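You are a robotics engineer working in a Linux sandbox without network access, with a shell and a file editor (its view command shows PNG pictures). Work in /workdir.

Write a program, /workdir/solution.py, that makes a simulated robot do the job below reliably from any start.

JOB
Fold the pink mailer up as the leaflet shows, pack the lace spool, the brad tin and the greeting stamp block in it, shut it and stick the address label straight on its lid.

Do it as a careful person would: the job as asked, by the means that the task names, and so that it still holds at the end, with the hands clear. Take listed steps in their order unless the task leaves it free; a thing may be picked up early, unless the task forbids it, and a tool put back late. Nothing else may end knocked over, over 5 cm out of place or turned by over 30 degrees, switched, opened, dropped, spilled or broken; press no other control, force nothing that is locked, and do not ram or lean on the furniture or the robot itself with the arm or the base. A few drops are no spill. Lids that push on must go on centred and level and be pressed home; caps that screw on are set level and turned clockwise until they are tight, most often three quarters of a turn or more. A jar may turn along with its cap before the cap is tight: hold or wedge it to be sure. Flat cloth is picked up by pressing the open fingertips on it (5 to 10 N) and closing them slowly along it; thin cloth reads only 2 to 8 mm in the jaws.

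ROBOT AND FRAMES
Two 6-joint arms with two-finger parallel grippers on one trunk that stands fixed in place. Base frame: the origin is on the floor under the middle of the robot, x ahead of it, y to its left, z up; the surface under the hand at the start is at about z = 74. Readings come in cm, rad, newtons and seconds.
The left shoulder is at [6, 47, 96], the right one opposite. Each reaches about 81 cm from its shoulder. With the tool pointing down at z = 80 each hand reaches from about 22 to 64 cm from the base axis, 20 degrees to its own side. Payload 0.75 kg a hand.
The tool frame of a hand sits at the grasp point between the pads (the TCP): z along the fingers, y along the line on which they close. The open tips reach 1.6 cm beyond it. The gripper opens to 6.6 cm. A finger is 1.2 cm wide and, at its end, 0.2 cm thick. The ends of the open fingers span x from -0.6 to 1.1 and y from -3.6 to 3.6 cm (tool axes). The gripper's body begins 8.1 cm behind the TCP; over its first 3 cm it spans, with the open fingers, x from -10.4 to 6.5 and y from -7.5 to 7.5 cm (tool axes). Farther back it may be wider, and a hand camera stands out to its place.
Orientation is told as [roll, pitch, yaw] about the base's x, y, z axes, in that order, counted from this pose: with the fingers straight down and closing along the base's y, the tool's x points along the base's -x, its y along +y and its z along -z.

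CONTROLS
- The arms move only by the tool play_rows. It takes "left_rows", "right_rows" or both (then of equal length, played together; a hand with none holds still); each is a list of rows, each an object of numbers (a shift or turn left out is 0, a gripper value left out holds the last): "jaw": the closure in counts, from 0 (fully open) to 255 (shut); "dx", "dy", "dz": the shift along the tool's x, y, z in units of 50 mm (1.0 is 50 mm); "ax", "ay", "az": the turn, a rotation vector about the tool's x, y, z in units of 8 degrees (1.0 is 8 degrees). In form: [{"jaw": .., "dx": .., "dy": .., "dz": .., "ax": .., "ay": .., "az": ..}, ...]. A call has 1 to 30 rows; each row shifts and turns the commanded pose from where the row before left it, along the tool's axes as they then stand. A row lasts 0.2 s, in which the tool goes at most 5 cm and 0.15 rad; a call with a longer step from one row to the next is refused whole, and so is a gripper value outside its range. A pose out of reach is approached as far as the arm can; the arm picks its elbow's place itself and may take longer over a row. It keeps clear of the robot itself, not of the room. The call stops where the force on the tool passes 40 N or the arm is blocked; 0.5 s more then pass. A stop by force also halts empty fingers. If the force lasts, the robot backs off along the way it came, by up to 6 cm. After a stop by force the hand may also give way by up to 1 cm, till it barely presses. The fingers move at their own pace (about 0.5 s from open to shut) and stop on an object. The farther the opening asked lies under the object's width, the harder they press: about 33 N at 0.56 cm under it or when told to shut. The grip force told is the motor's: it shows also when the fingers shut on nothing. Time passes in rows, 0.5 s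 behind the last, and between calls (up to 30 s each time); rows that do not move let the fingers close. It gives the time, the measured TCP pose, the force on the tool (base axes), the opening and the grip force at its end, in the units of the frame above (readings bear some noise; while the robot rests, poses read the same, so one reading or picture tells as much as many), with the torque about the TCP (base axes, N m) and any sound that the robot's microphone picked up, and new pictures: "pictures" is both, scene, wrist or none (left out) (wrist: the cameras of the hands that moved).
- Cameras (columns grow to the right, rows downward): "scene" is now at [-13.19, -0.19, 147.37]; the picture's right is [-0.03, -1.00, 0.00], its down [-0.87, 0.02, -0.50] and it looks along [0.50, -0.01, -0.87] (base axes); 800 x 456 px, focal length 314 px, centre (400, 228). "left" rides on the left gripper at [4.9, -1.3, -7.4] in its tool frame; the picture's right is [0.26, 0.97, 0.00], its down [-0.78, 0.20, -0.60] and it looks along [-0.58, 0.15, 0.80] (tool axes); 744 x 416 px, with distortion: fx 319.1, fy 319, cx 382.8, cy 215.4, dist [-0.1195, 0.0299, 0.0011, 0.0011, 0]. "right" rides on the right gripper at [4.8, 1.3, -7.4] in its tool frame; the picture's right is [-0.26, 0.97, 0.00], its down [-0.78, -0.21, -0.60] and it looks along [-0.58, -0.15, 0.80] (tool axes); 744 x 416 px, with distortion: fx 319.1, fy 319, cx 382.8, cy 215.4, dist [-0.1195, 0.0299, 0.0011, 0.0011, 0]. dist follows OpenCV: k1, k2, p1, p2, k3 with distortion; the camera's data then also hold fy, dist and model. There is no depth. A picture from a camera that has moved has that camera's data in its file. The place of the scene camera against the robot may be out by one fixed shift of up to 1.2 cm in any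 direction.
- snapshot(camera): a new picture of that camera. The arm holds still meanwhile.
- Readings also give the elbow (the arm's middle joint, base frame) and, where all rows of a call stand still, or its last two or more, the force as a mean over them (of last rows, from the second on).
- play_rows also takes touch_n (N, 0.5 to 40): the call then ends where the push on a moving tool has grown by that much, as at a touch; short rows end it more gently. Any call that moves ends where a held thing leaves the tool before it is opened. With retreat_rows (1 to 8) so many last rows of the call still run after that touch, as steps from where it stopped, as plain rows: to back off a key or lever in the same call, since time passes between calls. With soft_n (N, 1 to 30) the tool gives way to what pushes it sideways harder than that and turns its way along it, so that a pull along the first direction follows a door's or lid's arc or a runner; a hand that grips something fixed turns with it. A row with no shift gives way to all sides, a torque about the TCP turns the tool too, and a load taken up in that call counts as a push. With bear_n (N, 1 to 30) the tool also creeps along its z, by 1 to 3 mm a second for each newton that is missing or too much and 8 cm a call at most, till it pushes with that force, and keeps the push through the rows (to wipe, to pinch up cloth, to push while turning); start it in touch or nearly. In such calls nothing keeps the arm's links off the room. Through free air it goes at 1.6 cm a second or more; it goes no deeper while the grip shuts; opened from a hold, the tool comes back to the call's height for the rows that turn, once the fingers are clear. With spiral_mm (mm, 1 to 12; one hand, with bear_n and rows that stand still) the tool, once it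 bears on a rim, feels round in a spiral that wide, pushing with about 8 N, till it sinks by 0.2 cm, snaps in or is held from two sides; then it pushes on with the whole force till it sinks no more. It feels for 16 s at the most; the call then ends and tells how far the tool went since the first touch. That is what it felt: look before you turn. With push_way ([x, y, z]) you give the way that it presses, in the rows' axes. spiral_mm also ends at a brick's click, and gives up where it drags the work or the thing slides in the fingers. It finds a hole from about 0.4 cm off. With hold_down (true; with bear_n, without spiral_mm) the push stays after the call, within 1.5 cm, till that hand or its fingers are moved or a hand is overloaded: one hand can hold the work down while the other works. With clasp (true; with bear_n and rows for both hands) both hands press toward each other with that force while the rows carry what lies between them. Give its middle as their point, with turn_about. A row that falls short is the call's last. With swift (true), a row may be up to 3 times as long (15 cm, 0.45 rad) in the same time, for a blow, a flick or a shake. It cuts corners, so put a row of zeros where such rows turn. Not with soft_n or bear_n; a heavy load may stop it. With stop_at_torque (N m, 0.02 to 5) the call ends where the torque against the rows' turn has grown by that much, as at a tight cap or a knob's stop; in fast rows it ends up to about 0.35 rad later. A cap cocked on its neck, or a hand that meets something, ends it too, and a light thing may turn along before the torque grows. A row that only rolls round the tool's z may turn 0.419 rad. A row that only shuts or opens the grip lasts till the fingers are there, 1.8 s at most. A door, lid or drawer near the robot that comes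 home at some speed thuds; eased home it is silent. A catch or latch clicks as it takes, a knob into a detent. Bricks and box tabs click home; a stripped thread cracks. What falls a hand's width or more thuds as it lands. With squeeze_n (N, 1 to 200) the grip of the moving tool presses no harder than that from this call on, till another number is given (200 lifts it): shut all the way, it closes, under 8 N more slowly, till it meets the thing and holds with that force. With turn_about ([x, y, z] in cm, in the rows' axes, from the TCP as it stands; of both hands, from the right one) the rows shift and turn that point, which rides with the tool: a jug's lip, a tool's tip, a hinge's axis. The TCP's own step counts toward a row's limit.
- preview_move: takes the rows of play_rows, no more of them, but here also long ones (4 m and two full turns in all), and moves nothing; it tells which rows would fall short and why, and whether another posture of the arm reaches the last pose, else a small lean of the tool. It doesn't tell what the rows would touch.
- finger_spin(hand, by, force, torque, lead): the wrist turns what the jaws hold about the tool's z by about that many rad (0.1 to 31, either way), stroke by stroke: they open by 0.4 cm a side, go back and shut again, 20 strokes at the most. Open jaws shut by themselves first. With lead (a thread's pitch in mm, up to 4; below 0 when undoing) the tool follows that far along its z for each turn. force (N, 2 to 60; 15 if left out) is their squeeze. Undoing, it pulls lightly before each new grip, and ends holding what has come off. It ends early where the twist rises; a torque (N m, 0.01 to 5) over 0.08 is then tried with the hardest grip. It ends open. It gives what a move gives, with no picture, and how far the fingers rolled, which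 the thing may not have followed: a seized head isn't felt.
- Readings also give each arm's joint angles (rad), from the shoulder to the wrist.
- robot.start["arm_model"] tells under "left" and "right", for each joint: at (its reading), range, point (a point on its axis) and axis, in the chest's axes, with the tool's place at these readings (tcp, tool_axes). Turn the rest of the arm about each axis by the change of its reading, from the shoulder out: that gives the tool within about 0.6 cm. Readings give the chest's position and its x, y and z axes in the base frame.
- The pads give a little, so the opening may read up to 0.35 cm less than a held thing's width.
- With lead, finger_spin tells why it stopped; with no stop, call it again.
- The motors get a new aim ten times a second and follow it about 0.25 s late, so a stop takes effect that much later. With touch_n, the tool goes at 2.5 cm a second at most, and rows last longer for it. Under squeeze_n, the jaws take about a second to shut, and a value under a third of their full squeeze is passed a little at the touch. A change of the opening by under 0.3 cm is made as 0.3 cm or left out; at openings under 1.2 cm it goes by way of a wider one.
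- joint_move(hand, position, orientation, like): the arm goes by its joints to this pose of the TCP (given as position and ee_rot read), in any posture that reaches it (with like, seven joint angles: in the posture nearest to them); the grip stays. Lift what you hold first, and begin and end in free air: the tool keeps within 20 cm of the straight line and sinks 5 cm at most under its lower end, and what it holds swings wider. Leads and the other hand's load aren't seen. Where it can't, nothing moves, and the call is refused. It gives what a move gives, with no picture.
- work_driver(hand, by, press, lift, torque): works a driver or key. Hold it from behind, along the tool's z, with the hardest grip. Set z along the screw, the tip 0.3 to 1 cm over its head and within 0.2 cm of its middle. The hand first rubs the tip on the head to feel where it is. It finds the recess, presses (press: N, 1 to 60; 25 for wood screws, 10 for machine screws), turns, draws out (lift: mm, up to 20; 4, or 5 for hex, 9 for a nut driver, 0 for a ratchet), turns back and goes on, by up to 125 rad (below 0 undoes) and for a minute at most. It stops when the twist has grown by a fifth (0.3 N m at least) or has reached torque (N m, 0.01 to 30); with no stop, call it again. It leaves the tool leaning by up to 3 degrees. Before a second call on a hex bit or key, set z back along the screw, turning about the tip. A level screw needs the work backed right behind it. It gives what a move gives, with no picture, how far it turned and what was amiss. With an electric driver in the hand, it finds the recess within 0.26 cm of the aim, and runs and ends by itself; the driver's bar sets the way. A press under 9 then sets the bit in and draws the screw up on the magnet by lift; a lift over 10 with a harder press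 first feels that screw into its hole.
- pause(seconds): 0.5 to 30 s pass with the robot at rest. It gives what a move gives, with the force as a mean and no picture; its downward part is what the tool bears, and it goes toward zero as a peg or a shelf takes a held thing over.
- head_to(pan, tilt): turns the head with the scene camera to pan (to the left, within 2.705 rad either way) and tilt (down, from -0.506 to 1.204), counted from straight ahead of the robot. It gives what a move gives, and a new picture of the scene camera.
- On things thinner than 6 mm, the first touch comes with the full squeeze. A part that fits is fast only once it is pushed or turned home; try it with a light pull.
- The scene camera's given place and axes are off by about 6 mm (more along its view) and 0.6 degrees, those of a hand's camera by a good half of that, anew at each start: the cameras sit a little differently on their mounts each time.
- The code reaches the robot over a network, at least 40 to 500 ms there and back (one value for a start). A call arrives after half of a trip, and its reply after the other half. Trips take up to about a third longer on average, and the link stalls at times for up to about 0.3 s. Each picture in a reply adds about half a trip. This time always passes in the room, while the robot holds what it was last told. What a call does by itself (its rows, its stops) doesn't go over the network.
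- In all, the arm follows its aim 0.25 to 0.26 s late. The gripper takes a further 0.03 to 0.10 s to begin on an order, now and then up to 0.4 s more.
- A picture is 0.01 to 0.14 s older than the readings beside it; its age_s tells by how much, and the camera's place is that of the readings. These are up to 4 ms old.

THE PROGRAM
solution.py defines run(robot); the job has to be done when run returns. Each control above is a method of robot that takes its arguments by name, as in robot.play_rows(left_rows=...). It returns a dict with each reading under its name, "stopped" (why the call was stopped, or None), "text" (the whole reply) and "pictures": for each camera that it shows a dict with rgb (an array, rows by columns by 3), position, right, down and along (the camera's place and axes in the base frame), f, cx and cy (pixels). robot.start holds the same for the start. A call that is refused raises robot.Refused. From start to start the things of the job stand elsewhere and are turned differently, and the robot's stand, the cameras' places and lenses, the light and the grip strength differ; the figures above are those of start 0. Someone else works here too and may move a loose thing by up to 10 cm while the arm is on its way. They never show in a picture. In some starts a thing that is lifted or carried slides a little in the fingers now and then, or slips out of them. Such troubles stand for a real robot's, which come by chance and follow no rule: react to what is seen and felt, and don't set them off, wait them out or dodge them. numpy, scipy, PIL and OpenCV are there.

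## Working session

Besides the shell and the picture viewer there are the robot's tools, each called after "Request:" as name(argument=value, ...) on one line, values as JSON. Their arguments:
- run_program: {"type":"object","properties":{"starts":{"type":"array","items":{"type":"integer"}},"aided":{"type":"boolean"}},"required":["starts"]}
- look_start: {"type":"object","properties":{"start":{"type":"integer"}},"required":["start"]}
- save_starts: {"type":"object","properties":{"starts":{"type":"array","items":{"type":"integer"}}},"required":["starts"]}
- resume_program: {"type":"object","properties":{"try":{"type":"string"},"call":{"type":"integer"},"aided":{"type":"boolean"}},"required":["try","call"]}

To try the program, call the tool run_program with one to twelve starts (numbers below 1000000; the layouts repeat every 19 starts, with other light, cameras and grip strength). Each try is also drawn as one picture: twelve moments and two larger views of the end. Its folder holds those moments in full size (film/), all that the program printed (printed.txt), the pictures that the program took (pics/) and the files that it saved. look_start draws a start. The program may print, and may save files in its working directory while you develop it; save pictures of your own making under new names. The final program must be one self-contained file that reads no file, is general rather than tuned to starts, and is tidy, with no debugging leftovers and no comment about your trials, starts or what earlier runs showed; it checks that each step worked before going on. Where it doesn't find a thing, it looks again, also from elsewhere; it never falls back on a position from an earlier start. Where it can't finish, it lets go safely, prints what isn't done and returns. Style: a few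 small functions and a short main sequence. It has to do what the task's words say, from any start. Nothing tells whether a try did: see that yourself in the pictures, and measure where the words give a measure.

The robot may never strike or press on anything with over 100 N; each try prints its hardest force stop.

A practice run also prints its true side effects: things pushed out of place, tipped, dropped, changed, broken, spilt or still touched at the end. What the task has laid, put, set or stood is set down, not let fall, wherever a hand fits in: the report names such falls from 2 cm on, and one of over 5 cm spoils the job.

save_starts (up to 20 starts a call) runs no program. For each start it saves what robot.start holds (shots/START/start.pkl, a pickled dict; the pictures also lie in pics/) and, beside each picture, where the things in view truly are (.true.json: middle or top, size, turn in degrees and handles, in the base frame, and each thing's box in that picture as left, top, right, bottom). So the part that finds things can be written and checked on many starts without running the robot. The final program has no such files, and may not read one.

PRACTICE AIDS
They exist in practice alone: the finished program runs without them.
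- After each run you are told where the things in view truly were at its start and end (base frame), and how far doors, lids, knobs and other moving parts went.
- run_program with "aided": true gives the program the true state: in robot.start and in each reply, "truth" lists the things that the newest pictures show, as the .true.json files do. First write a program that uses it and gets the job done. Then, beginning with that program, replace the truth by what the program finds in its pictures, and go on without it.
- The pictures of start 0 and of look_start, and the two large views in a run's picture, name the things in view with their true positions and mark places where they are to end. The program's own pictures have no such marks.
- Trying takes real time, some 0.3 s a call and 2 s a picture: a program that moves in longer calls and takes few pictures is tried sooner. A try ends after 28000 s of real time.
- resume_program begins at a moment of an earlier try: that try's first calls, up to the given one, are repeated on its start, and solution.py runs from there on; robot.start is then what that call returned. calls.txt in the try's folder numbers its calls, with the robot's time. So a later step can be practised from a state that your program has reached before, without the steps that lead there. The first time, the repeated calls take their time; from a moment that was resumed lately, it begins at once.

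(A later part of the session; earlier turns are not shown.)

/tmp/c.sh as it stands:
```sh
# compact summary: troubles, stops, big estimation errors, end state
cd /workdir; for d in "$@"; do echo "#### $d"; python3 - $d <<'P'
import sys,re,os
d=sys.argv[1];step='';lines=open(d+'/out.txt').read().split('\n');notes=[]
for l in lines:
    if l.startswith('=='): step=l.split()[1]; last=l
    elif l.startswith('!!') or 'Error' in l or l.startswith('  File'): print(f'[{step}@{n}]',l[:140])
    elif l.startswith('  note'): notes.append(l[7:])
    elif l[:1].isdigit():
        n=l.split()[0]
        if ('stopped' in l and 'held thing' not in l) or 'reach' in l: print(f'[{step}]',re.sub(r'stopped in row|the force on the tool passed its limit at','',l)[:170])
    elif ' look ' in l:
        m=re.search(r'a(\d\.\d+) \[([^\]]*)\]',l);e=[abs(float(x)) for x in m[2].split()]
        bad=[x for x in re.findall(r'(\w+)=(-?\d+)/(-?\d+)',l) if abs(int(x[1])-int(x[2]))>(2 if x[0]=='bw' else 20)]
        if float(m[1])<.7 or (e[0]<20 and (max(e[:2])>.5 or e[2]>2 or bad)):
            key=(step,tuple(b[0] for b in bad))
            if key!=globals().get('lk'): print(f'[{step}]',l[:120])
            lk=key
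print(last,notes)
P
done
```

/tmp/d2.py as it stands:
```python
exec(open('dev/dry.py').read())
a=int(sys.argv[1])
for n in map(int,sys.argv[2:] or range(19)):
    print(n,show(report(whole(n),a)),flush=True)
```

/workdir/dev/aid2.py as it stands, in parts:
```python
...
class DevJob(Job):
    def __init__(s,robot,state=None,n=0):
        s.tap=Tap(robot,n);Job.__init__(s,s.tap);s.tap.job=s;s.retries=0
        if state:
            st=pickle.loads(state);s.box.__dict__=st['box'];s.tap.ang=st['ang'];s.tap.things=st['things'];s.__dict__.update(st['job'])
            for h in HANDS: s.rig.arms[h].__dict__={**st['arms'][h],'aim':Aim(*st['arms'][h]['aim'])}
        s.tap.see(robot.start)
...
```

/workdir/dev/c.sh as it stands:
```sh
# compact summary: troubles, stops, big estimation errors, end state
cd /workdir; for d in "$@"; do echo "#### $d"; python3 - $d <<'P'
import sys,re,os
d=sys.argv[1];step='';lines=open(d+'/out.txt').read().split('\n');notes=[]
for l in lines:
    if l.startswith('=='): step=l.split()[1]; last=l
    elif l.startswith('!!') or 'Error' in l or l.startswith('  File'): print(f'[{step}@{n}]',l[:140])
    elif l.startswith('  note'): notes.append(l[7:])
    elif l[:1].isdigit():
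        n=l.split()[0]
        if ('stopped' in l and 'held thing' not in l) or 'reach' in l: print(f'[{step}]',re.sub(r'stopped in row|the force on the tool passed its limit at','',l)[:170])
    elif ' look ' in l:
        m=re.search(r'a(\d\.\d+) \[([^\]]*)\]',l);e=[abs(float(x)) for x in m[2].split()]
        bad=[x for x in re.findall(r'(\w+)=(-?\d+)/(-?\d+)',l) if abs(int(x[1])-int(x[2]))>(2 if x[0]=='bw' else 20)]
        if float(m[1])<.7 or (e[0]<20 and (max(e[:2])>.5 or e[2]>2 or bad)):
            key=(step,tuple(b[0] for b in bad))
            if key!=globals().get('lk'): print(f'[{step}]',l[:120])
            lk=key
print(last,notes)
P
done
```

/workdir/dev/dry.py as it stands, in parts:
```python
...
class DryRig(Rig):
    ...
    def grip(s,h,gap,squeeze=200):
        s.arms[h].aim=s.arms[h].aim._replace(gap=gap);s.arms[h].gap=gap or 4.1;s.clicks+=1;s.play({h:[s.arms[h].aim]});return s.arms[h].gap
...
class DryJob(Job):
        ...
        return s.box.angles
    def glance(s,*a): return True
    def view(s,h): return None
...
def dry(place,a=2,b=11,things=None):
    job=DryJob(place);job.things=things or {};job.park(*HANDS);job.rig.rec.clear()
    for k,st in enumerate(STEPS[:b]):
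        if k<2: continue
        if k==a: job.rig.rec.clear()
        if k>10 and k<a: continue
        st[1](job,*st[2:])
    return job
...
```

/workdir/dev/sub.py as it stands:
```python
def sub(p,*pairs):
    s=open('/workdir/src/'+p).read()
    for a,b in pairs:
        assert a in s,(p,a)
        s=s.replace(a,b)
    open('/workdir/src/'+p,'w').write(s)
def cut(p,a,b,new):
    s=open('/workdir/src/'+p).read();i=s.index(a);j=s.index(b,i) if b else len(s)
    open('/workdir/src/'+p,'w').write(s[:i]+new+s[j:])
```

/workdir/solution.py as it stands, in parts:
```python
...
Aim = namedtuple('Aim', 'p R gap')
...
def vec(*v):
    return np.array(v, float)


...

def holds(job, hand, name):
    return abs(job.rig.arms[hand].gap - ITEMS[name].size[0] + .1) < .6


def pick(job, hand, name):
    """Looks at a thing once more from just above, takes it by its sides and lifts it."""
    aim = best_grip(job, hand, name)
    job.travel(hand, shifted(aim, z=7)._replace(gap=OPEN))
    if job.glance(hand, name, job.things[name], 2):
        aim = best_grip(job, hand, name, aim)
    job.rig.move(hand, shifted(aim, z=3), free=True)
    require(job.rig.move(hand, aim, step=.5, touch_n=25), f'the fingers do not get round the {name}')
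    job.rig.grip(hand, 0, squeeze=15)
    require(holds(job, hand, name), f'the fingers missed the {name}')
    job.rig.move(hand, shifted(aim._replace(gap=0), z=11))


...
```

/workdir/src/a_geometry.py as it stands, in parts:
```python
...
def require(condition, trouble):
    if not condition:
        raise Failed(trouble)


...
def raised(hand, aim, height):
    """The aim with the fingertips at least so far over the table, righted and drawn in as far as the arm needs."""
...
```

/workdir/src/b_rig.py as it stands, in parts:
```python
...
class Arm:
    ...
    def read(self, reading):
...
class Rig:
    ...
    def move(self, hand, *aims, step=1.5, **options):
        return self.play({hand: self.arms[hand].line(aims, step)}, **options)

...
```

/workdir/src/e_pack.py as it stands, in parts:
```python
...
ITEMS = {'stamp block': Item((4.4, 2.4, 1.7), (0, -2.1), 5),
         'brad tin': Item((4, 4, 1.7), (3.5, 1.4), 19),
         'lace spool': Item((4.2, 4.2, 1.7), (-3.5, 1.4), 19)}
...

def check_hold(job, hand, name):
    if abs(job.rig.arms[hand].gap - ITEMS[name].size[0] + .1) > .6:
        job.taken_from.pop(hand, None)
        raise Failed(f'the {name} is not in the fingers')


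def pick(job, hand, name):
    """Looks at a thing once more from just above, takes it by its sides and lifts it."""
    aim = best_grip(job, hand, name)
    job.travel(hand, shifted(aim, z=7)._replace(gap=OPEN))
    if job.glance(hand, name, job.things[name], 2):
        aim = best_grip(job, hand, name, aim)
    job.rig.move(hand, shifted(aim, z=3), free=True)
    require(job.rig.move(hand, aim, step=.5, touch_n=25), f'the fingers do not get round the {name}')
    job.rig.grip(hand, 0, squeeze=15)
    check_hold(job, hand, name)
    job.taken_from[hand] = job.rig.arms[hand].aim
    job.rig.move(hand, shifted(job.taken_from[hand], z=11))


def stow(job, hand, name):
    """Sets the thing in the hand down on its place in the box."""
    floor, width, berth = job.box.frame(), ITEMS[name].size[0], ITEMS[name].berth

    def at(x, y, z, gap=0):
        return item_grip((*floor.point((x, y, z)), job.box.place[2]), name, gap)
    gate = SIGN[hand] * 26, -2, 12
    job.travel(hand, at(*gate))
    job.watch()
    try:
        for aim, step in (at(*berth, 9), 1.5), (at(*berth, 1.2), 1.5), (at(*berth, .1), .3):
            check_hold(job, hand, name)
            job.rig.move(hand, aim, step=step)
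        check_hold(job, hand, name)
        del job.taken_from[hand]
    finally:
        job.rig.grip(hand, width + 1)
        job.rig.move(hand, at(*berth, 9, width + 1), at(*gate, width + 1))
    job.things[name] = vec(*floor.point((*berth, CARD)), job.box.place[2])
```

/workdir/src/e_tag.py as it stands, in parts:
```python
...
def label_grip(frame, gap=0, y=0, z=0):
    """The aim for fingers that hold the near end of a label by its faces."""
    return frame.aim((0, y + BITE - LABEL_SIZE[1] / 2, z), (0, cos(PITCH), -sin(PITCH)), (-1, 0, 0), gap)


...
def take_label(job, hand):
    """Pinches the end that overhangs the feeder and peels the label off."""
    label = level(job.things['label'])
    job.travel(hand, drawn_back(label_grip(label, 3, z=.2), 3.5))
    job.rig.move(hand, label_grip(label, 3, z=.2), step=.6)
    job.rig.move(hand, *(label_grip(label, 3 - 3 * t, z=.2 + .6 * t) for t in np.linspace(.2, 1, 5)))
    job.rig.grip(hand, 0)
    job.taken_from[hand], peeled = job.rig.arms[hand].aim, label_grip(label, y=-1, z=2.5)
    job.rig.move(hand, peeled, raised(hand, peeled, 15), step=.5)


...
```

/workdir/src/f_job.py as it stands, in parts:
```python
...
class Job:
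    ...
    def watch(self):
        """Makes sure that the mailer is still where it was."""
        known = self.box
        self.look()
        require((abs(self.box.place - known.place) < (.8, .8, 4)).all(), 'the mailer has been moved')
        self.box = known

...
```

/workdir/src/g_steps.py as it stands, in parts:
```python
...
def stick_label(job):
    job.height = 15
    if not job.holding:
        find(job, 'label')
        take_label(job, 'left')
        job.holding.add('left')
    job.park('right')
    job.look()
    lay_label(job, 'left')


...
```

```bash
cd /workdir && python3 - <<'E'
exec(open('dev/sub.py').read())
cut('e_pack.py','def check_hold','def pick','''def holds(job, hand, name):
    return abs(job.rig.arms[hand].gap - ITEMS[name].size[0] + .1) < .6


''')
sub('e_pack.py',("    check_hold(job, hand, name)\n    job.taken_from[hand] =","    require(holds(job, hand, name), f'the fingers missed the {name}')\n    job.taken_from[hand] ="))
cut('e_pack.py','    job.watch()\n    try:','    job.things[name] = vec(*floor','''    if holds(job, hand, name):
        job.watch()
        job.rig.move(hand, at(*berth, 9), at(*berth, 1.2))
        job.rig.move(hand, at(*berth, .1), step=.3)
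    held = holds(job, hand, name)
    del job.taken_from[hand]
    job.rig.grip(hand, width + 1)
    job.rig.move(hand, raised(hand, job.rig.arms[hand].aim, 9), at(*gate, width + 1))
    require(held, f'the {name} has slipped from the fingers')
''')
sub('e_tag.py',('''    job.taken_from[hand], peeled = job.rig.arms[hand].aim, label_grip(label, y=-1, z=2.5)
    job.rig.move(hand, peeled, raised(hand, peeled, 15), step=.5)
''','''    peeled = label_grip(label, y=-1, z=2.5)
    job.rig.move(hand, peeled, raised(hand, peeled, 15), step=.5)
    require(not job.glance(hand, 'label', job.things['label'], 1), 'the label has stayed on the feeder')
    job.taken_from[hand] = label_grip(label, z=.8)
    job.holding.add(hand)
'''))
sub('g_steps.py',("        take_label(job, 'left')\n        job.holding.add('left')\n","        take_label(job, 'left')\n"))
s=open('dev/dry.py').read().replace("def glance(s,*a): return True","def glance(s,*a): return a[-1]!=1");open('dev/dry.py','w').write(s)
E
python3 /tmp/d2.py 11 4 18 | sed -E 's/14l hold_front[^;]*;//; s/15r pinch[^;]*;//; s/16r hold_front[^;]*;//; s/16l pinch[^;]*;//; s/17r close_lid[^;]*;?//; s/11l lookout[^;]*;//'; sh dev/mk3.sh 'steps(job)'
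```

```text
4  12l pick feeder=1.2; 12l grip feeder=1.2; 13l pick feeder=1.1; 13l grip feeder=1.1;     
18       18l take_label* j4=1.1
```

Request:
run_program(starts=[22,23,28,37], aided=true)

```text
start 22: the program crashed; ended at 743 s after 286 calls; force stops 1, the hardest at 50 N; side effects: swap stamp is still touched; picture: runs/082_start22/film.png
truly, at the start (base frame, cm): pink mailer middle [31.2, -2.5, 74.1], turned -92.0 degrees; lace spool middle [29.0, 38.9, 75.3], turned 93.0 degrees; pink mailer inside top [31.6, -2.5, 74.3], turned -92.0 degrees; brad tin middle [29.5, 29.5, 75.3], turned -87.0 degrees; greeting stamp block middle [34.2, 34.5, 75.3], turned -87.0 degrees; address label middle [41.0, 34.8, 82.0], turned -87.0 degrees; pink mailer left outer wall middle [31.6, 10.0, 74.1], turned to -0.0 degrees (shut 90.0, open 0.0); pink mailer left front ear middle [22.9, 9.3, 74.1], turned to -0.0 degrees (shut 90.0, open 0.0); pink mailer front wall middle [22.4, -2.2, 74.1], turned to 0.0 degrees (shut 90.0, open 0.0); pink mailer left wall top middle [31.7, 13.5, 74.1], turned to 0.0 degrees (shut 90.0, open 0.0); pink mailer left back ear middle [40.2, 8.8, 74.1], turned to 0.0 degrees (shut 90.0, open 0.0); pink mailer left inner wall middle [31.8, 16.9, 74.1], turned to 0.0 degrees (shut 90.0, open 0.0); pink mailer back wall middle [40.0, -2.7, 74.1], turned to -0.0 degrees (shut 90.0, open 0.0); pink mailer right front ear middle [22.2, -13.7, 74.1], turned to -0.0 degrees (shut 90.0, open 0.0); pink mailer right outer wall middle [30.9, -15.0, 74.1], turned to -0.0 degrees (shut 90.0, open 0.0); label feeder middle [45.1, 35.0, 78.2], turned -87.0 degrees
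truly, at the end (base frame, cm): pink mailer middle [38.9, -0.2, 74.1], turned -91.0 degrees; lace spool middle [29.0, 38.9, 75.3], turned 93.0 degrees; pink mailer inside top [39.3, -0.2, 74.3], turned -91.0 degrees; brad tin middle [29.5, 29.5, 75.3], turned -87.0 degrees; greeting stamp block middle [34.4, 34.2, 86.8], turned -87.0 degrees; address label middle [41.0, 34.8, 82.0], turned -87.0 degrees; brown project board middle [39.0, 34.7, 74.2], turned -87.0 degrees; label feeder middle [45.1, 35.0, 78.2], turned -87.0 degrees; pink mailer right lid wing middle [44.6, -10.8, 86.0], turned to 0.0 degrees (shut 90.0, open 0.0); pink mailer right wall top middle [38.8, -9.2, 80.5], turned to 84.8 degrees (shut 90.0, open 0.0); pink mailer right outer wall middle [38.8, -9.5, 77.3], turned to 89.6 degrees (shut 90.0, open 0.0); pink mailer right inner wall middle [38.8, -8.8, 77.4], turned to 94.5 degrees (shut 90.0, open 0.0); pink mailer tuck flap middle [44.8, -0.2, 94.2], turned to 0.0 degrees (shut 90.0, open 0.0); pink t-shirt middle [45.9, -35.6, 77.1], its own corners (two of the hem, then the upper outer ends) [[43.4, -38.3, 74.1], [44.4, -32.4, 74.1], [42.8, -24.2, 75.1], [50.4, -40.0, 74.1]], the middle of its top edge [47.4, -33.4, 79.9], 20% lying open; pink mailer lid middle [44.7, -0.2, 85.9], turned to 0.1 degrees (shut 90.0, open 0.0); pink mailer left lid wing middle [44.8, 10.3, 86.0], turned to 0.0 degrees (shut 90.0, open 0.0)
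truly, parts that move: pink mailer left outer wall turns from 90 (shut) to 0 (open) degrees: -0 at the start, -0 to 90.4 on the way, 89.6 at the end; pink mailer left front ear turns from 90 (shut) to 0 (open) degrees: -0 at the start, -56 to 149.5 on the way, 89.5 at the end; pink mailer front wall turns from 90 (shut) to 0 (open) degrees: 0 at the start, 0 to 154.1 on the way, 89.7 at the end; pink mailer left wall top turns from 90 (shut) to 0 (open) degrees: 0 at the start, 0 to 98.1 on the way, 84.7 at the end; pink mailer left back ear turns from 90 (shut) to 0 (open) degrees: 0 at the start, 0 to 154.2 on the way, 89.5 at the end; pink mailer left inner wall turns from 90 (shut) to 0 (open) degrees: 0 at the start, 0 to 110.9 on the way, 94.6 at the end; pink mailer back wall turns from 90 (shut) to 0 (open) degrees: -0 at the start, -0 to 89.3 on the way, 89.3 at the end; pink mailer right front ear turns from 90 (shut) to 0 (open) degrees: -0 at the start, -56 to 149.7 on the way, 89.5 at the end
Traceback (most recent call last):
  File "solution.py", line 1670, in run
    job.tap.save()
    ~~~~~~~~~~~~^^
  File "solution.py", line 1591, in save
    s.keep();pickle.dump(s.states,open('states.pkl','wb'));pickle.dump(s.log,open('log.pkl','wb'));pickle.dump(LOOKED,open('looks.pkl','wb'))
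    ~~~~~~^^
  File "solution.py", line 1647, in keep
    v=s.job.__dict__.pop('_v',[]) if s.job else [];_keep(s)
                                                   ~~~~~^^^
  File "solution.py", line 1589, in keep
    if s.job: s.states[s.n]=pickle.dumps(dict(arms={h:{**a.__dict__,'aim':tuple(a.aim)} for h,a in s.job.rig.arms.items()},box=s.job.box.__dict__,ang=s.ang,things=s.things,job={k:v for k,v in s.job.__dict__.items() if k not in('rig','box','tap','pinned')}))
                            ~~~~~~~~~~~~^^^^^^^^^^^^^^^^^^^^^^^^^^^^^^^^^^^^^^^^^^^^^^^^^^^^^^^^^^^^^^^^^^^^^^^^^^^^^^^^^^^^^^^^^^^^^^^^^^^^^^^^^^^^^^^^^^^^^^^^^^^^^^^^^^^^^^^^^^^^^^^^^^^^^^^^^^^^^^^^^^^^^^^^^^^^^^^^^^^^^^^^^^^^^^^^^^^^^^^^^^^^^^^^^^^^^^^^^
_pickle.PicklingError: Can't pickle <class '<run_path>.Aim'>: import of module '<run_path>' failed

start 23: the program crashed; ended at 710 s after 312 calls; force stops 2, the hardest at 55 N; side effects: swap stamp is still touched; picture: runs/082_start23/film.png
truly, at the start (base frame, cm): pink mailer middle [31.7, -9.6, 74.1], turned -78.0 degrees; lace spool middle [23.6, 29.9, 75.3], turned 92.0 degrees; pink mailer inside top [32.1, -9.5, 74.3], turned -78.0 degrees; brad tin middle [23.9, 20.5, 75.3], turned -88.0 degrees; greeting stamp block middle [28.7, 25.4, 75.3], turned -88.0 degrees; address label middle [35.6, 25.7, 82.0], turned -88.0 degrees; label feeder middle [39.6, 25.8, 78.2], turned -88.0 degrees; pink mailer left back ear middle [37.8, 3.5, 74.1], turned to 0.0 degrees (shut 90.0, open 0.0); pink mailer left outer wall middle [29.1, 2.7, 74.1], turned to -0.0 degrees (shut 90.0, open 0.0); pink mailer left wall top middle [28.4, 6.1, 74.1], turned to 0.0 degrees (shut 90.0, open 0.0); pink mailer back wall middle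 [40.3, -7.8, 74.1], turned to -0.0 degrees (shut 90.0, open 0.0); pink mailer left inner wall middle [27.7, 9.4, 74.1], turned to 0.0 degrees (shut 90.0, open 0.0); brown project board middle [33.5, 25.6, 74.2], turned -88.0 degrees; pink mailer left lid wing middle [46.7, 4.3, 74.1], turned to 0.0 degrees (shut 90.0, open 0.0); brick chimney middle [40.5, 36.5, 75.7], turned -82.0 degrees; pink mailer left front ear middle [20.9, -0.1, 74.1], turned to -0.0 degrees (shut 90.0, open 0.0)
truly, at the end (base frame, cm): pink mailer middle [39.2, -0.1, 74.1], turned -90.0 degrees; lace spool middle [23.6, 29.9, 75.3], turned 92.0 degrees; pink mailer inside top [39.6, -0.1, 74.3], turned -90.0 degrees; brad tin middle [23.9, 20.6, 75.3], turned -88.0 degrees; greeting stamp block middle [29.0, 25.1, 86.8], turned -88.0 degrees; address label middle [35.6, 25.7, 82.0], turned -88.0 degrees; brown project board middle [33.5, 25.6, 74.2], turned -88.0 degrees; label feeder middle [39.6, 25.8, 78.2], turned -88.0 degrees; pink mailer right lid wing middle [44.8, -10.7, 86.0], turned to 0.0 degrees (shut 90.0, open 0.0); pink mailer right wall top middle [39.1, -9.1, 80.5], turned to 83.0 degrees (shut 90.0, open 0.0); pink mailer left front ear middle [36.1, 8.9, 77.2], turned to 89.5 degrees (shut 90.0, open 0.0); pink mailer left wall top middle [39.2, 8.9, 80.5], turned to 81.7 degrees (shut 90.0, open 0.0); pink mailer right outer wall middle [39.1, -9.4, 77.3], turned to 89.6 degrees (shut 90.0, open 0.0); pink mailer left outer wall middle [39.2, 9.3, 77.3], turned to 89.6 degrees (shut 90.0, open 0.0); pink mailer right inner wall middle [39.1, -8.7, 77.4], turned to 96.3 degrees (shut 90.0, open 0.0); pink mailer left lid wing middle [44.9, 10.4, 86.0], turned to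 0.0 degrees (shut 90.0, open 0.0)
truly, parts that move: pink mailer left back ear turns from 90 (shut) to 0 (open) degrees: 0 at the start, 0 to 155.5 on the way, 89.5 at the end; pink mailer left outer wall turns from 90 (shut) to 0 (open) degrees: -0 at the start, -0 to 90.4 on the way, 89.6 at the end; pink mailer left wall top turns from 90 (shut) to 0 (open) degrees: 0 at the start, 0 to 98.1 on the way, 81.7 at the end; pink mailer back wall turns from 90 (shut) to 0 (open) degrees: -0 at the start, -0 to 90 on the way, 89.8 at the end; pink mailer left inner wall turns from 90 (shut) to 0 (open) degrees: 0 at the start, 0 to 109.9 on the way, 97.5 at the end; pink mailer left lid wing turns from 90 (shut) to 0 (open) degrees: 0 at the start, 0 to 0 on the way, 0 at the end; pink mailer left front ear turns from 90 (shut) to 0 (open) degrees: -0 at the start, -66.7 to 152.8 on the way, 89.5 at the end; pink mailer lid turns from 90 (shut) to 0 (open) degrees: -0 at the start, -0.1 to -0 on the way, -0.1 at the end
Traceback (most recent call last):
  File "solution.py", line 1670, in run
    job.tap.save()
    ~~~~~~~~~~~~^^
  File "solution.py", line 1591, in save
    s.keep();pickle.dump(s.states,open('states.pkl','wb'));pickle.dump(s.log,open('log.pkl','wb'));pickle.dump(LOOKED,open('looks.pkl','wb'))
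    ~~~~~~^^
  File "solution.py", line 1647, in keep
    v=s.job.__dict__.pop('_v',[]) if s.job else [];_keep(s)
                                                   ~~~~~^^^
  File "solution.py", line 1589, in keep
    if s.job: s.states[s.n]=pickle.dumps(dict(arms={h:{**a.__dict__,'aim':tuple(a.aim)} for h,a in s.job.rig.arms.items()},box=s.job.box.__dict__,ang=s.ang,things=s.things,job={k:v for k,v in s.job.__dict__.items() if k not in('rig','box','tap','pinned')}))
                            ~~~~~~~~~~~~^^^^^^^^^^^^^^^^^^^^^^^^^^^^^^^^^^^^^^^^^^^^^^^^^^^^^^^^^^^^^^^^^^^^^^^^^^^^^^^^^^^^^^^^^^^^^^^^^^^^^^^^^^^^^^^^^^^^^^^^^^^^^^^^^^^^^^^^^^^^^^^^^^^^^^^^^^^^^^^^^^^^^^^^^^^^^^^^^^^^^^^^^^^^^^^^^^^^^^^^^^^^^^^^^^^^^^^^^
_pickle.PicklingError: Can't pickle <class '<run_path>.Aim'>: import of module '<run_path>' failed

start 28: the program crashed; ended at 715 s after 286 calls; force stops 0; side effects: swap stamp is still touched; picture: runs/082_start28/film.png
truly, at the start (base frame, cm): pink mailer middle [30.3, -11.5, 74.1], turned -107.0 degrees; lace spool middle [37.8, 30.4, 75.3], turned 90.0 degrees; pink mailer inside top [30.7, -11.6, 74.3], turned -107.0 degrees; brad tin middle [37.8, 21.0, 75.3], turned -90.0 degrees; greeting stamp block middle [42.8, 25.8, 75.3], turned -90.0 degrees; address label middle [49.6, 25.8, 82.0], turned -90.0 degrees; pink mailer left outer wall middle [34.0, 0.5, 74.1], turned to -0.0 degrees (shut 90.0, open 0.0); pink mailer left wall top middle [35.0, 3.8, 74.1], turned to 0.0 degrees (shut 90.0, open 0.0); pink mailer left back ear middle [42.0, -3.0, 74.1], turned to 0.0 degrees (shut 90.0, open 0.0); pink mailer left inner wall middle [36.0, 7.1, 74.1], turned to 0.0 degrees (shut 90.0, open 0.0); pink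 mailer left front ear middle [25.4, 2.1, 74.1], turned to -0.0 degrees (shut 90.0, open 0.0); pink mailer back wall middle [38.7, -14.1, 74.1], turned to -0.0 degrees (shut 90.0, open 0.0); pink mailer front wall middle [21.9, -8.9, 74.1], turned to -0.0 degrees (shut 90.0, open 0.0); pink mailer left lid wing middle [50.1, -6.6, 74.1], turned to 0.0 degrees (shut 90.0, open 0.0); pink mailer lid middle [47.0, -16.6, 74.1], turned to -0.0 degrees (shut 90.0, open 0.0); pink mailer right outer wall middle [26.6, -23.4, 74.1], turned to -0.0 degrees (shut 90.0, open 0.0)
truly, at the end (base frame, cm): pink mailer middle [38.1, -0.4, 74.1], turned -90.0 degrees; lace spool middle [37.8, 30.4, 75.3], turned 90.0 degrees; pink mailer inside top [38.5, -0.4, 74.3], turned -90.0 degrees; brad tin middle [37.8, 21.0, 75.3], turned -90.0 degrees; greeting stamp block middle [42.8, 25.5, 86.5], turned -90.0 degrees; address label middle [49.6, 25.8, 82.0], turned -90.0 degrees; brown project board middle [47.6, 25.8, 74.2], turned -90.0 degrees; label feeder middle [53.7, 25.8, 78.2], turned -90.0 degrees; pink mailer right lid wing middle [43.8, -10.9, 86.0], turned to 0.0 degrees (shut 90.0, open 0.0); pink mailer left lid wing middle [43.8, 10.2, 86.0], turned to 0.0 degrees (shut 90.0, open 0.0); pink mailer left wall top middle [38.2, 8.7, 80.4], turned to 92.5 degrees (shut 90.0, open 0.0); pink mailer right wall top middle [38.1, -9.4, 80.4], turned to 92.1 degrees (shut 90.0, open 0.0); pink mailer left back ear middle [41.3, 8.6, 77.2], turned to 89.5 degrees (shut 90.0, open 0.0); pink mailer left outer wall middle [38.2, 9.0, 77.3], turned to 89.6 degrees (shut 90.0, open 0.0); pink mailer left inner wall middle [38.1, 8.3, 77.3], turned to 86.9 degrees (shut 90.0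, open 0.0); pink mailer right outer wall middle [38.1, -9.7, 77.3], turned to 89.6 degrees (shut 90.0, open 0.0)
truly, parts that move: pink mailer left outer wall turns from 90 (shut) to 0 (open) degrees: -0 at the start, -0 to 90.4 on the way, 89.6 at the end; pink mailer left wall top turns from 90 (shut) to 0 (open) degrees: 0 at the start, 0 to 98.3 on the way, 92.5 at the end; pink mailer left back ear turns from 90 (shut) to 0 (open) degrees: 0 at the start, 0 to 154.9 on the way, 89.5 at the end; pink mailer left inner wall turns from 90 (shut) to 0 (open) degrees: 0 at the start, 0 to 110.4 on the way, 86.9 at the end; pink mailer left front ear turns from 90 (shut) to 0 (open) degrees: -0 at the start, -66.3 to 152.3 on the way, 89.5 at the end; pink mailer back wall turns from 90 (shut) to 0 (open) degrees: -0 at the start, -0 to 90 on the way, 89.9 at the end; pink mailer front wall turns from 90 (shut) to 0 (open) degrees: -0 at the start, -0 to 157.3 on the way, 90.3 at the end; pink mailer left lid wing turns from 90 (shut) to 0 (open) degrees: 0 at the start, 0 to 0 on the way, 0 at the end
Traceback (most recent call last):
  File "solution.py", line 1670, in run
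    job.tap.save()
    ~~~~~~~~~~~~^^
  File "solution.py", line 1591, in save
    s.keep();pickle.dump(s.states,open('states.pkl','wb'));pickle.dump(s.log,open('log.pkl','wb'));pickle.dump(LOOKED,open('looks.pkl','wb'))
    ~~~~~~^^
  File "solution.py", line 1647, in keep
    v=s.job.__dict__.pop('_v',[]) if s.job else [];_keep(s)
                                                   ~~~~~^^^
  File "solution.py", line 1589, in keep
    if s.job: s.states[s.n]=pickle.dumps(dict(arms={h:{**a.__dict__,'aim':tuple(a.aim)} for h,a in s.job.rig.arms.items()},box=s.job.box.__dict__,ang=s.ang,things=s.things,job={k:v for k,v in s.job.__dict__.items() if k not in('rig','box','tap','pinned')}))
                            ~~~~~~~~~~~~^^^^^^^^^^^^^^^^^^^^^^^^^^^^^^^^^^^^^^^^^^^^^^^^^^^^^^^^^^^^^^^^^^^^^^^^^^^^^^^^^^^^^^^^^^^^^^^^^^^^^^^^^^^^^^^^^^^^^^^^^^^^^^^^^^^^^^^^^^^^^^^^^^^^^^^^^^^^^^^^^^^^^^^^^^^^^^^^^^^^^^^^^^^^^^^^^^^^^^^^^^^^^^^^^^^^^^^^^
_pickle.PicklingError: Can't pickle <class '<run_path>.Aim'>: import of module '<run_path>' failed

start 37: the program crashed; ended at 752 s after 342 calls; force stops 1, the hardest at 40 N; side effects: swap stamp is still touched; picture: runs/082_start37/film.png
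truly, at the start (base frame, cm): pink mailer middle [26.2, -3.9, 74.1], turned -86.0 degrees; lace spool middle [50.2, 24.0, 75.3], turned -96.0 degrees; pink mailer inside top [26.6, -3.9, 74.3], turned -86.0 degrees; brad tin middle [51.1, 33.3, 75.3], turned 84.0 degrees; greeting stamp block middle [45.7, 29.2, 75.3], turned 84.0 degrees; address label middle [38.8, 29.8, 82.0], turned 84.0 degrees; pink mailer back wall middle [35.0, -3.4, 74.1], turned to -0.0 degrees (shut 90.0, open 0.0); pink mailer left outer wall middle [25.4, 8.5, 74.1], turned to -0.0 degrees (shut 90.0, open 0.0); pink mailer left back ear middle [34.1, 8.1, 74.1], turned to 0.0 degrees (shut 90.0, open 0.0); pink mailer left wall top middle [25.2, 12.0, 74.1], turned to 0.0 degrees (shut 90.0, open 0.0); pink mailer front wall middle [17.5, -4.5, 74.1], turned to 0.0 degrees (shut 90.0, open 0.0); label feeder middle [34.8, 30.2, 78.2], turned 84.0 degrees; pink mailer lid middle [43.6, -2.8, 74.1], turned to -0.0 degrees (shut 90.0, open 0.0); pink mailer left inner wall middle [25.0, 15.4, 74.1], turned to 0.0 degrees (shut 90.0, open 0.0); pink mailer left lid wing middle [43.0, 7.7, 74.1], turned to 0.0 degrees (shut 90.0, open 0.0); pink mailer right back ear middle [35.6, -14.9, 74.1], turned to 0.0 degrees (shut 90.0, open 0.0)
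truly, at the end (base frame, cm): pink mailer middle [38.9, 0.5, 74.1], turned -90.0 degrees; lace spool middle [50.2, 24.0, 75.3], turned -96.0 degrees; pink mailer inside top [39.3, 0.5, 74.3], turned -90.0 degrees; brad tin middle [51.1, 33.3, 75.3], turned 84.0 degrees; greeting stamp block middle [45.8, 29.3, 86.8], turned 84.0 degrees; address label middle [38.8, 29.8, 82.0], turned 84.0 degrees; brown project board middle [40.9, 29.6, 74.2], turned 84.0 degrees; label feeder middle [34.8, 30.2, 78.2], turned 84.0 degrees; pink mailer right lid wing middle [44.8, -10.0, 86.0], turned to 0.0 degrees (shut 90.0, open 0.0); brick chimney middle [45.5, 41.5, 75.7], turned -82.0 degrees; little street lamp middle [52.0, 43.0, 77.8], turned 90.0 degrees; pink mailer left lid wing middle [44.6, 11.1, 86.0], turned to 0.3 degrees (shut 90.0, open 0.0); pink mailer right wall top middle [39.0, -8.5, 80.5], turned to 83.1 degrees (shut 90.0, open 0.0); pink mailer right outer wall middle [39.0, -8.9, 77.3], turned to 89.6 degrees (shut 90.0, open 0.0); pink mailer right inner wall middle [39.0, -8.1, 77.4], turned to 96.2 degrees (shut 90.0, open 0.0); pink mailer left wall top middle [38.8, 9.5, 80.5], turned to 81.8 degrees (shut 90.0, open 0.0)
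truly, parts that move: pink mailer back wall turns from 90 (shut) to 0 (open) degrees: -0 at the start, -0 to 89.3 on the way, 89.3 at the end; pink mailer left outer wall turns from 90 (shut) to 0 (open) degrees: -0 at the start, -0 to 90.3 on the way, 89.6 at the end; pink mailer left back ear turns from 90 (shut) to 0 (open) degrees: 0 at the start, 0 to 154 on the way, 89.5 at the end; pink mailer left wall top turns from 90 (shut) to 0 (open) degrees: 0 at the start, -0.1 to 98.2 on the way, 81.8 at the end; pink mailer front wall turns from 90 (shut) to 0 (open) degrees: 0 at the start, 0 to 154.2 on the way, 89.3 at the end; pink mailer lid turns from 90 (shut) to 0 (open) degrees: -0 at the start, -0 to 0.2 on the way, 0.1 at the end; pink mailer left inner wall turns from 90 (shut) to 0 (open) degrees: 0 at the start, -0.1 to 110.4 on the way, 97.5 at the end; pink mailer left lid wing turns from 90 (shut) to 0 (open) degrees: 0 at the start, 0 to 0.4 on the way, 0.3 at the end
finding the blank: the views of the blank do not agree
Traceback (most recent call last):
  File "solution.py", line 1670, in run
    job.tap.save()
    ~~~~~~~~~~~~^^
  File "solution.py", line 1591, in save
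    s.keep();pickle.dump(s.states,open('states.pkl','wb'));pickle.dump(s.log,open('log.pkl','wb'));pickle.dump(LOOKED,open('looks.pkl','wb'))
    ~~~~~~^^
  File "solution.py", line 1647, in keep
    v=s.job.__dict__.pop('_v',[]) if s.job else [];_keep(s)
                                                   ~~~~~^^^
  File "solution.py", line 1589, in keep
    if s.job: s.states[s.n]=pickle.dumps(dict(arms={h:{**a.__dict__,'aim':tuple(a.aim)} for h,a in s.job.rig.arms.items()},box=s.job.box.__dict__,ang=s.ang,things=s.things,job={k:v for k,v in s.job.__dict__.items() if k not in('rig','box','tap','pinned')}))
                            ~~~~~~~~~~~~^^^^^^^^^^^^^^^^^^^^^^^^^^^^^^^^^^^^^^^^^^^^^^^^^^^^^^^^^^^^^^^^^^^^^^^^^^^^^^^^^^^^^^^^^^^^^^^^^^^^^^^^^^^^^^^^^^^^^^^^^^^^^^^^^^^^^^^^^^^^^^^^^^^^^^^^^^^^^^^^^^^^^^^^^^^^^^^^^^^^^^^^^^^^^^^^^^^^^^^^^^^^^^^^^^^^^^^^^
_pickle.PicklingError: Can't pickle <class '<run_path>.Aim'>: import of module '<run_path>' failed
```

```bash
cd /workdir && python3 - <<'E'
exec(open('dev/sub.py').read())
sub('../dev/aid2.py',("job={k:v for k,v in s.job.__dict__.items()","job={k:({h:tuple(a) for h,a in v.items()} if k=='taken_from' else v) for k,v in s.job.__dict__.items()"),
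("s.__dict__.update(st['job'])","s.__dict__.update(st['job']);s.taken_from={h:Aim(*a) for h,a in s.taken_from.items()};s.holding=set(s.holding)"))
E
sh /tmp/c.sh runs/082_* | grep -v "File\|Error"; grep -h "fold_flat.wait" runs/082_*/out.txt | grep fw; sed -n '1,/^== 1 /p' runs/082_start37/out.txt | cut -c1-150 | grep -v " tr " ; ls runs/082_start37/pics | head -50 | tr '\n' ' '
```

```text
#### runs/082_start22
[9]   213 look l a0.85 [-0.2 -0.2 0.7] low=44/90
[9] 221 roll_side.grip l [9.4 -0.7 0.4] e[-1.3 1 2.3] F[1 -1 4] w1.9 | lwt=80 liw=99  1 (left hand):  50 N (th heard: click, click
== 11 packing the stamp block from call 264 []
#### runs/082_start23
[9]   225 look l a0.92 [-0.3 -0.1 0.3] low=44/90
[9] 233 roll_side.grip l [9.3 -0.6 0.5] e[-1.4 1.1 2.6] F[-3 2 3] w2.0 | lwt=77 liw=103  1 (left hand):  55 N (th
[10] 275 roll_side.grip r [9.4 -1 0.4] e[-0.7 0.9 1.2] F[0 0 4] w2.0 | riw=103 rwt=77  1 (right hand):  42 N (t
== 11 packing the stamp block from call 288 []
#### runs/082_start28
[1]   47 look lr a0.96 [0.6 0.2 -0.1] 
[2]   61 look lr a0.99 [0.6 0.2 0.2] 
[3]   93 look r a0.98 [0.6 0.3 -0.4] 
[4]   108 look r a0.96 [0.6 0.1 -0.3] 
[6]   147 look l a0.99 [0.6 0.2 -0.3] 
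[7]   163 look l a0.99 [0.6 0.2 0.4] lfe=95/87
[8]   178 look r a0.91 [0.6 0.1 0.2] 
[9]   204 look l a0.93 [0.6 0.1 0.2] rbe=100/90
[9]   213 look l a0.92 [0.6 0.1 0.1] low=44/90 rbe=101/92
[9]   227 look l a0.90 [0.7 0.1 0.8] rbe=102/94
[10]   228 look l a0.88 [0.8 0.1 0.8] rbe=103/94
[11]   265 look r a0.87 [0.8 0.2 -0.9] 
== 11 packing the stamp block from call 264 []
#### runs/082_start37
[0@38] !! finding the blank: the views of the blank do not agree
[8]   241 look l a0.90 [-0.5 -0.6 -0.4] bw=85/86 lfe=94/85
[9]   245 look l a0.89 [-0.5 -0.6 -0.5] 
[9]   254 look l a0.89 [-0.5 -0.5 -0.6] low=45/88
[9]   275 look l a0.86 [-0.4 -0.6 -0.3] lwt=90/81 liw=90/98 rbe=100/92
[10]   287 look r a0.95 [-0.6 -0.5 -1.5] lwt=90/82 liw=90/99 rbe=101/88
[10] 305 roll_side.grip r [9.6 -1 0.3] e[-0.7 0.8 1.2] F[0 0 4] w2.0 | riw=102 rwt=78  1 (right hand):  40 N (t
== 11 packing the stamp block from call 318 []
88 fold_flat.wait | lfe=-56 fw=154 rfe=-56 
100 fold_flat.wait | lfe=-67 rfe=-67 fw=157 
88 fold_flat.wait | lfe=-66 fw=157 rfe=-66 
129 fold_flat.wait | fw=154 lfe=-56 rfe=-56 
== 0 finding the blank from call 0
2 travel.restate |  
5 travel.restate |  
!! finding the blank: the views of the blank do not agree
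  72 glance label [0.2 -0.7 0 0]
== 1 sliding it into place from call 72
000_left.json 000_left.png 000_right.json 000_right.png 000_scene.json 000_scene.png 009_left.json 009_left.png 010_right.json 010_right.png 012_left.json 012_left.png 015_left.json 015_left.png 017_left.json 017_left.png 020_left.json 020_left.png 022_left.json 022_left.png 025_left.json 025_left.png 027_left.json 027_left.png 031_right.json 031_right.png 033_right.json 033_right.png 036_right.json 036_right.png 038_right.json 038_right.png 041_right.json 041_right.png 043_right.json 043_right.png 046_right.json 046_right.png 048_left.json 048_left.png 050_right.json 050_right.png 052_left.json 052_left.png 055_left.json 055_left.png 057_left.json 057_left.png 060_left.json 060_left.png 
```

```bash
cd /workdir; wc -l src/*.py; cat dev/mk3.sh; cat dev/aid2.py; ls runs | tail -5; ls /tmp/*.sh /tmp/*.py
```

```text
  219 src/a_geometry.py
  174 src/b_rig.py
   90 src/c_mailer.py
  174 src/d_sight.py
   53 src/d_things.py
  262 src/e_fold.py
   81 src/e_pack.py
   67 src/e_shut.py
   81 src/e_tag.py
  118 src/f_job.py
  246 src/g_steps.py
    9 src/h_run.py
 1574 total
# usage: sh dev/mk3.sh 'code for go(job)' [RUN CALL]
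cd /workdir; cat src/[a-g]_*.py dev/aid2.py > solution.py
python3 - "$@" >> solution.py <<'EOP'
import sys,pickle,textwrap
a=sys.argv
if len(a)>2: print('N0=%s\nSTATE=%r'%(a[3],pickle.load(open(f'runs/{a[2]}/states.pkl','rb'))[int(a[3])]))
else: print('N0=0;STATE=None')
print(f'''
def go(job):
    L,R='left','right'
{textwrap.indent(a[1],'    ')}
def run(robot):
    job=DevJob(robot,STATE,N0)
    try: go(job)
    except Exception:
        import traceback;say(traceback.format_exc()[-900:])
    job.tap.save()
''')
EOP
python3 -c "compile(open('solution.py').read(),'s','exec')"


import pickle, os
np.set_printoptions(precision=2,suppress=True,linewidth=170)
LOG=open('out.txt','w')
def say(*a): print(*a,file=LOG,flush=True)
def tidy(t):
    import re
    return re.sub(r'-0(?![.\d])','0',re.sub(r' +',' ',t).replace('[ ','[').replace('. ',' ').replace(' ]',']').replace('.]',']')).replace('travel.travel','tr')
def short(n): return ''.join(w[0] for w in n.split())
class Tap:
    """logs calls and stores the job's state after each"""
    def __init__(s,robot,n=0): s._r=robot;s.start=robot.start;s.Refused=robot.Refused;s.n=n;s.states={};s.job=None;s.log=[];s.last='';s.ang={};s.shown={};s.b0=0;s.things={}
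    def see(s,r):
        out=''
        for t in r.get('truth',[]):
            n={'greeting stamp block':'stamp block','address label':'label'}.get(t['name'],t['name'])
            if n in('stamp block','brad tin','lace spool','label'):
                v=vec(*t['centre'][:2],t['centre'][2]-t['size'][2]/2,t['yaw'])
                if n not in s.things or abs(v-s.things[n])@[1,1,1,.05]>.25: out+=f" {n.split()[-1]}{v.round(1)}t{t['tilt']:.0f}"
                s.things[n]=v
        return out
    def keep(s):
        if s.job: s.states[s.n]=pickle.dumps(dict(arms={h:{**a.__dict__,'aim':tuple(a.aim)} for h,a in s.job.rig.arms.items()},box=s.job.box.__dict__,ang=s.ang,things=s.things,job={k:({h:tuple(a) for h,a in v.items()} if k=='taken_from' else v) for k,v in s.job.__dict__.items() if k not in('rig','box','tap','pinned')}))
    def save(s):
        s.keep();pickle.dump(s.states,open('states.pkl','wb'));pickle.dump(s.log,open('log.pkl','wb'));pickle.dump(LOOKED,open('looks.pkl','wb'))
    def __getattr__(s,name):
        def f(**k):
            import traceback
            r=getattr(s._r,name)(**k);s.n+=1;job=s.job
            if name=='snapshot':
                s.shot=r;s.keep();return r
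            st=[f.name for f in traceback.extract_stack()[:-1] if f.name not in('play','move','run','f','<module>','<lambda>','carry_out','go','_run_code')][-2:]
            out=f'{s.n} '+'.'.join(st)
            for h in HANDS:
                a=job.rig.arms[h];a.read(r)
                if h+'_rows' in k:
                    p,R=a.true_pose();F=job.box.frame(h)
                    out+=f' {h[0]} {F.local(p+R@[.25,0,1.6]).round(1)} e{((p-a.aim.p)@F.axes).round(1)} F{(a.force@F.axes).round(0)} w{a.gap:.1f}'+(f'/{r[h+"_finger_force"]:.0f}' if r.get(h+'_finger_force',0)>3 and a.gap>.3 else '')
            for t in r.get('truth',[]):
                if 'now' in t: s.ang[t['name'][12:]]=t['now']
                if t['name']=='pink mailer': s.ang['box']=[*t['centre'][:2],t['yaw'],t['tilt']]
            mv=s.see(r)
            an=' '.join(f'{short(n)}={v:.0f}' for n,v in s.ang.items() if n!='box' and abs(v-getattr(s,'shown',{}).get(n,0))>1.5)
            s.shown={**getattr(s,'shown',{}),**{n:v for n,v in s.ang.items() if n!='box' and abs(v-getattr(s,'shown',{}).get(n,0))>1.5}}
            b=np.array(s.ang.get('box',[0]*4))
            if abs(b-getattr(s,'b0',0)).dot([1,1,.3,.3])>.4: an+=f' box{b.round(1)}';s.b0=b
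            snd=[l for l in r['text'].split('\n') if 'sound' in l or 'hear' in l or 'click' in l or 'out of reach' in l]
            say(tidy(out),'|',tidy(an+mv),(r['stopped'] or '')[:80],*r.get('hits',[]),*snd)
            s.log.append(dict(r=r,n=s.n,ang=dict(s.ang),told={h:a.told for h,a in job.rig.arms.items()},hands=[h for h in HANDS if h+'_rows' in k]))
            if (r['stopped'] and 'left the tool' not in r['stopped']) or 'out of reach' in r['text']:
                for h in HANDS:
                    if h+'_rows' in k or r['stopped']: job.rig.arms[h].stop()
            s.keep();return r
        return f
LOOKED=[]
class DevJob(Job):
    def __init__(s,robot,state=None,n=0):
        s.tap=Tap(robot,n);Job.__init__(s,s.tap);s.tap.job=s;s.retries=0
        if state:
            st=pickle.loads(state);s.box.__dict__=st['box'];s.tap.ang=st['ang'];s.tap.things=st['things'];s.__dict__.update(st['job']);s.taken_from={h:Aim(*a) for h,a in s.taken_from.items()};s.holding=set(s.holding)
            for h in HANDS: s.rig.arms[h].__dict__={**st['arms'][h],'aim':Aim(*st['arms'][h]['aim'])}
        s.tap.see(robot.start)
    def view(s,hand):
        v=Job.view(s,hand);pic=dict(s.tap.shot['pictures'][hand]);pic['rgb']=cv2.imencode('.jpg',pic['rgb'],[1,97])[1]
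        LOOKED.append(dict(n=s.tap.n,hand=hand,pic=pic,arms={h:{**a.__dict__,'aim':None} for h,a in s.rig.arms.items()},box=pickle.dumps(s.box.__dict__),unsure=dict(s.unsure),ang=dict(s.tap.ang),things=dict(s.tap.things)))
        s.views=(getattr(s,'_v',[])+[v]);s._v=s.views;del s.views;return v
    def look(s):
        s._v=[];big=[n for n,v in s.unsure.items() if v>3]
        try: return Job.look(s)
        finally:
            T=s.tap.ang;e=''
            if 'box' in T: e=f"{(s.box.place-T['box'][:3]).round(1)} "+' '.join(f'{short(n)}={v:.0f}/{T.get(n,0):.0f}' for n,v in s.box.angles.items() if n in big or abs(v-T.get(n,0))>(1 if n=='back wall' else 8))
            else: e=f'{s.box.place.round(1)} '+' '.join(f'{short(n)}={s.box.angles[n]:.0f}' for n in big)
            say(f'  {s.tap.n} look',''.join(v.arm.hand[0] for v in s._v),f'a{agreement(s._v,s.box):.2f}',tidy(e));s._v=[]
    def glance(s,hand,name,near,span):
        r=Job.glance(s,hand,name,near,span);s._v=[]
        say(f'  {s.tap.n} glance',name,r and tidy(str((s.things[name]-s.tap.things.get(name,0)).round(1))));return r
    def note(s,*a): say('  note',*a)
_keep=Tap.keep
def keep(s):
    v=s.job.__dict__.pop('_v',[]) if s.job else [];_keep(s)
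    if s.job: s.job._v=v
Tap.keep=keep
_print=print
def steps(job,a=0,b=99):
    global print
    def print(*x,**k):
        _print(*x,**k)
        if not k: _print('!!',*x,file=LOG,flush=True)
    for k,step in list(enumerate(STEPS))[a:b]:
        job.tap.keep();say(f'== {k} {step[0]} from call {job.tap.n}')
        if not carry_out(job,*step): print('NOT DONE',step[0]);return
    say(f'== end at call {job.tap.n}')
081_start9
082_start22
082_start23
082_start28
082_start37
/tmp/a.py
/tmp/b.sh
/tmp/c.py
/tmp/c.sh
/tmp/d1.py
/tmp/d2.py
/tmp/d3.py
/tmp/k.py
/tmp/lay.py
/tmp/o.sh
/tmp/r.py
/tmp/r.sh
/tmp/reach.py
/tmp/s.sh
/tmp/t.py
/tmp/t1.py
/tmp/t2.py
```

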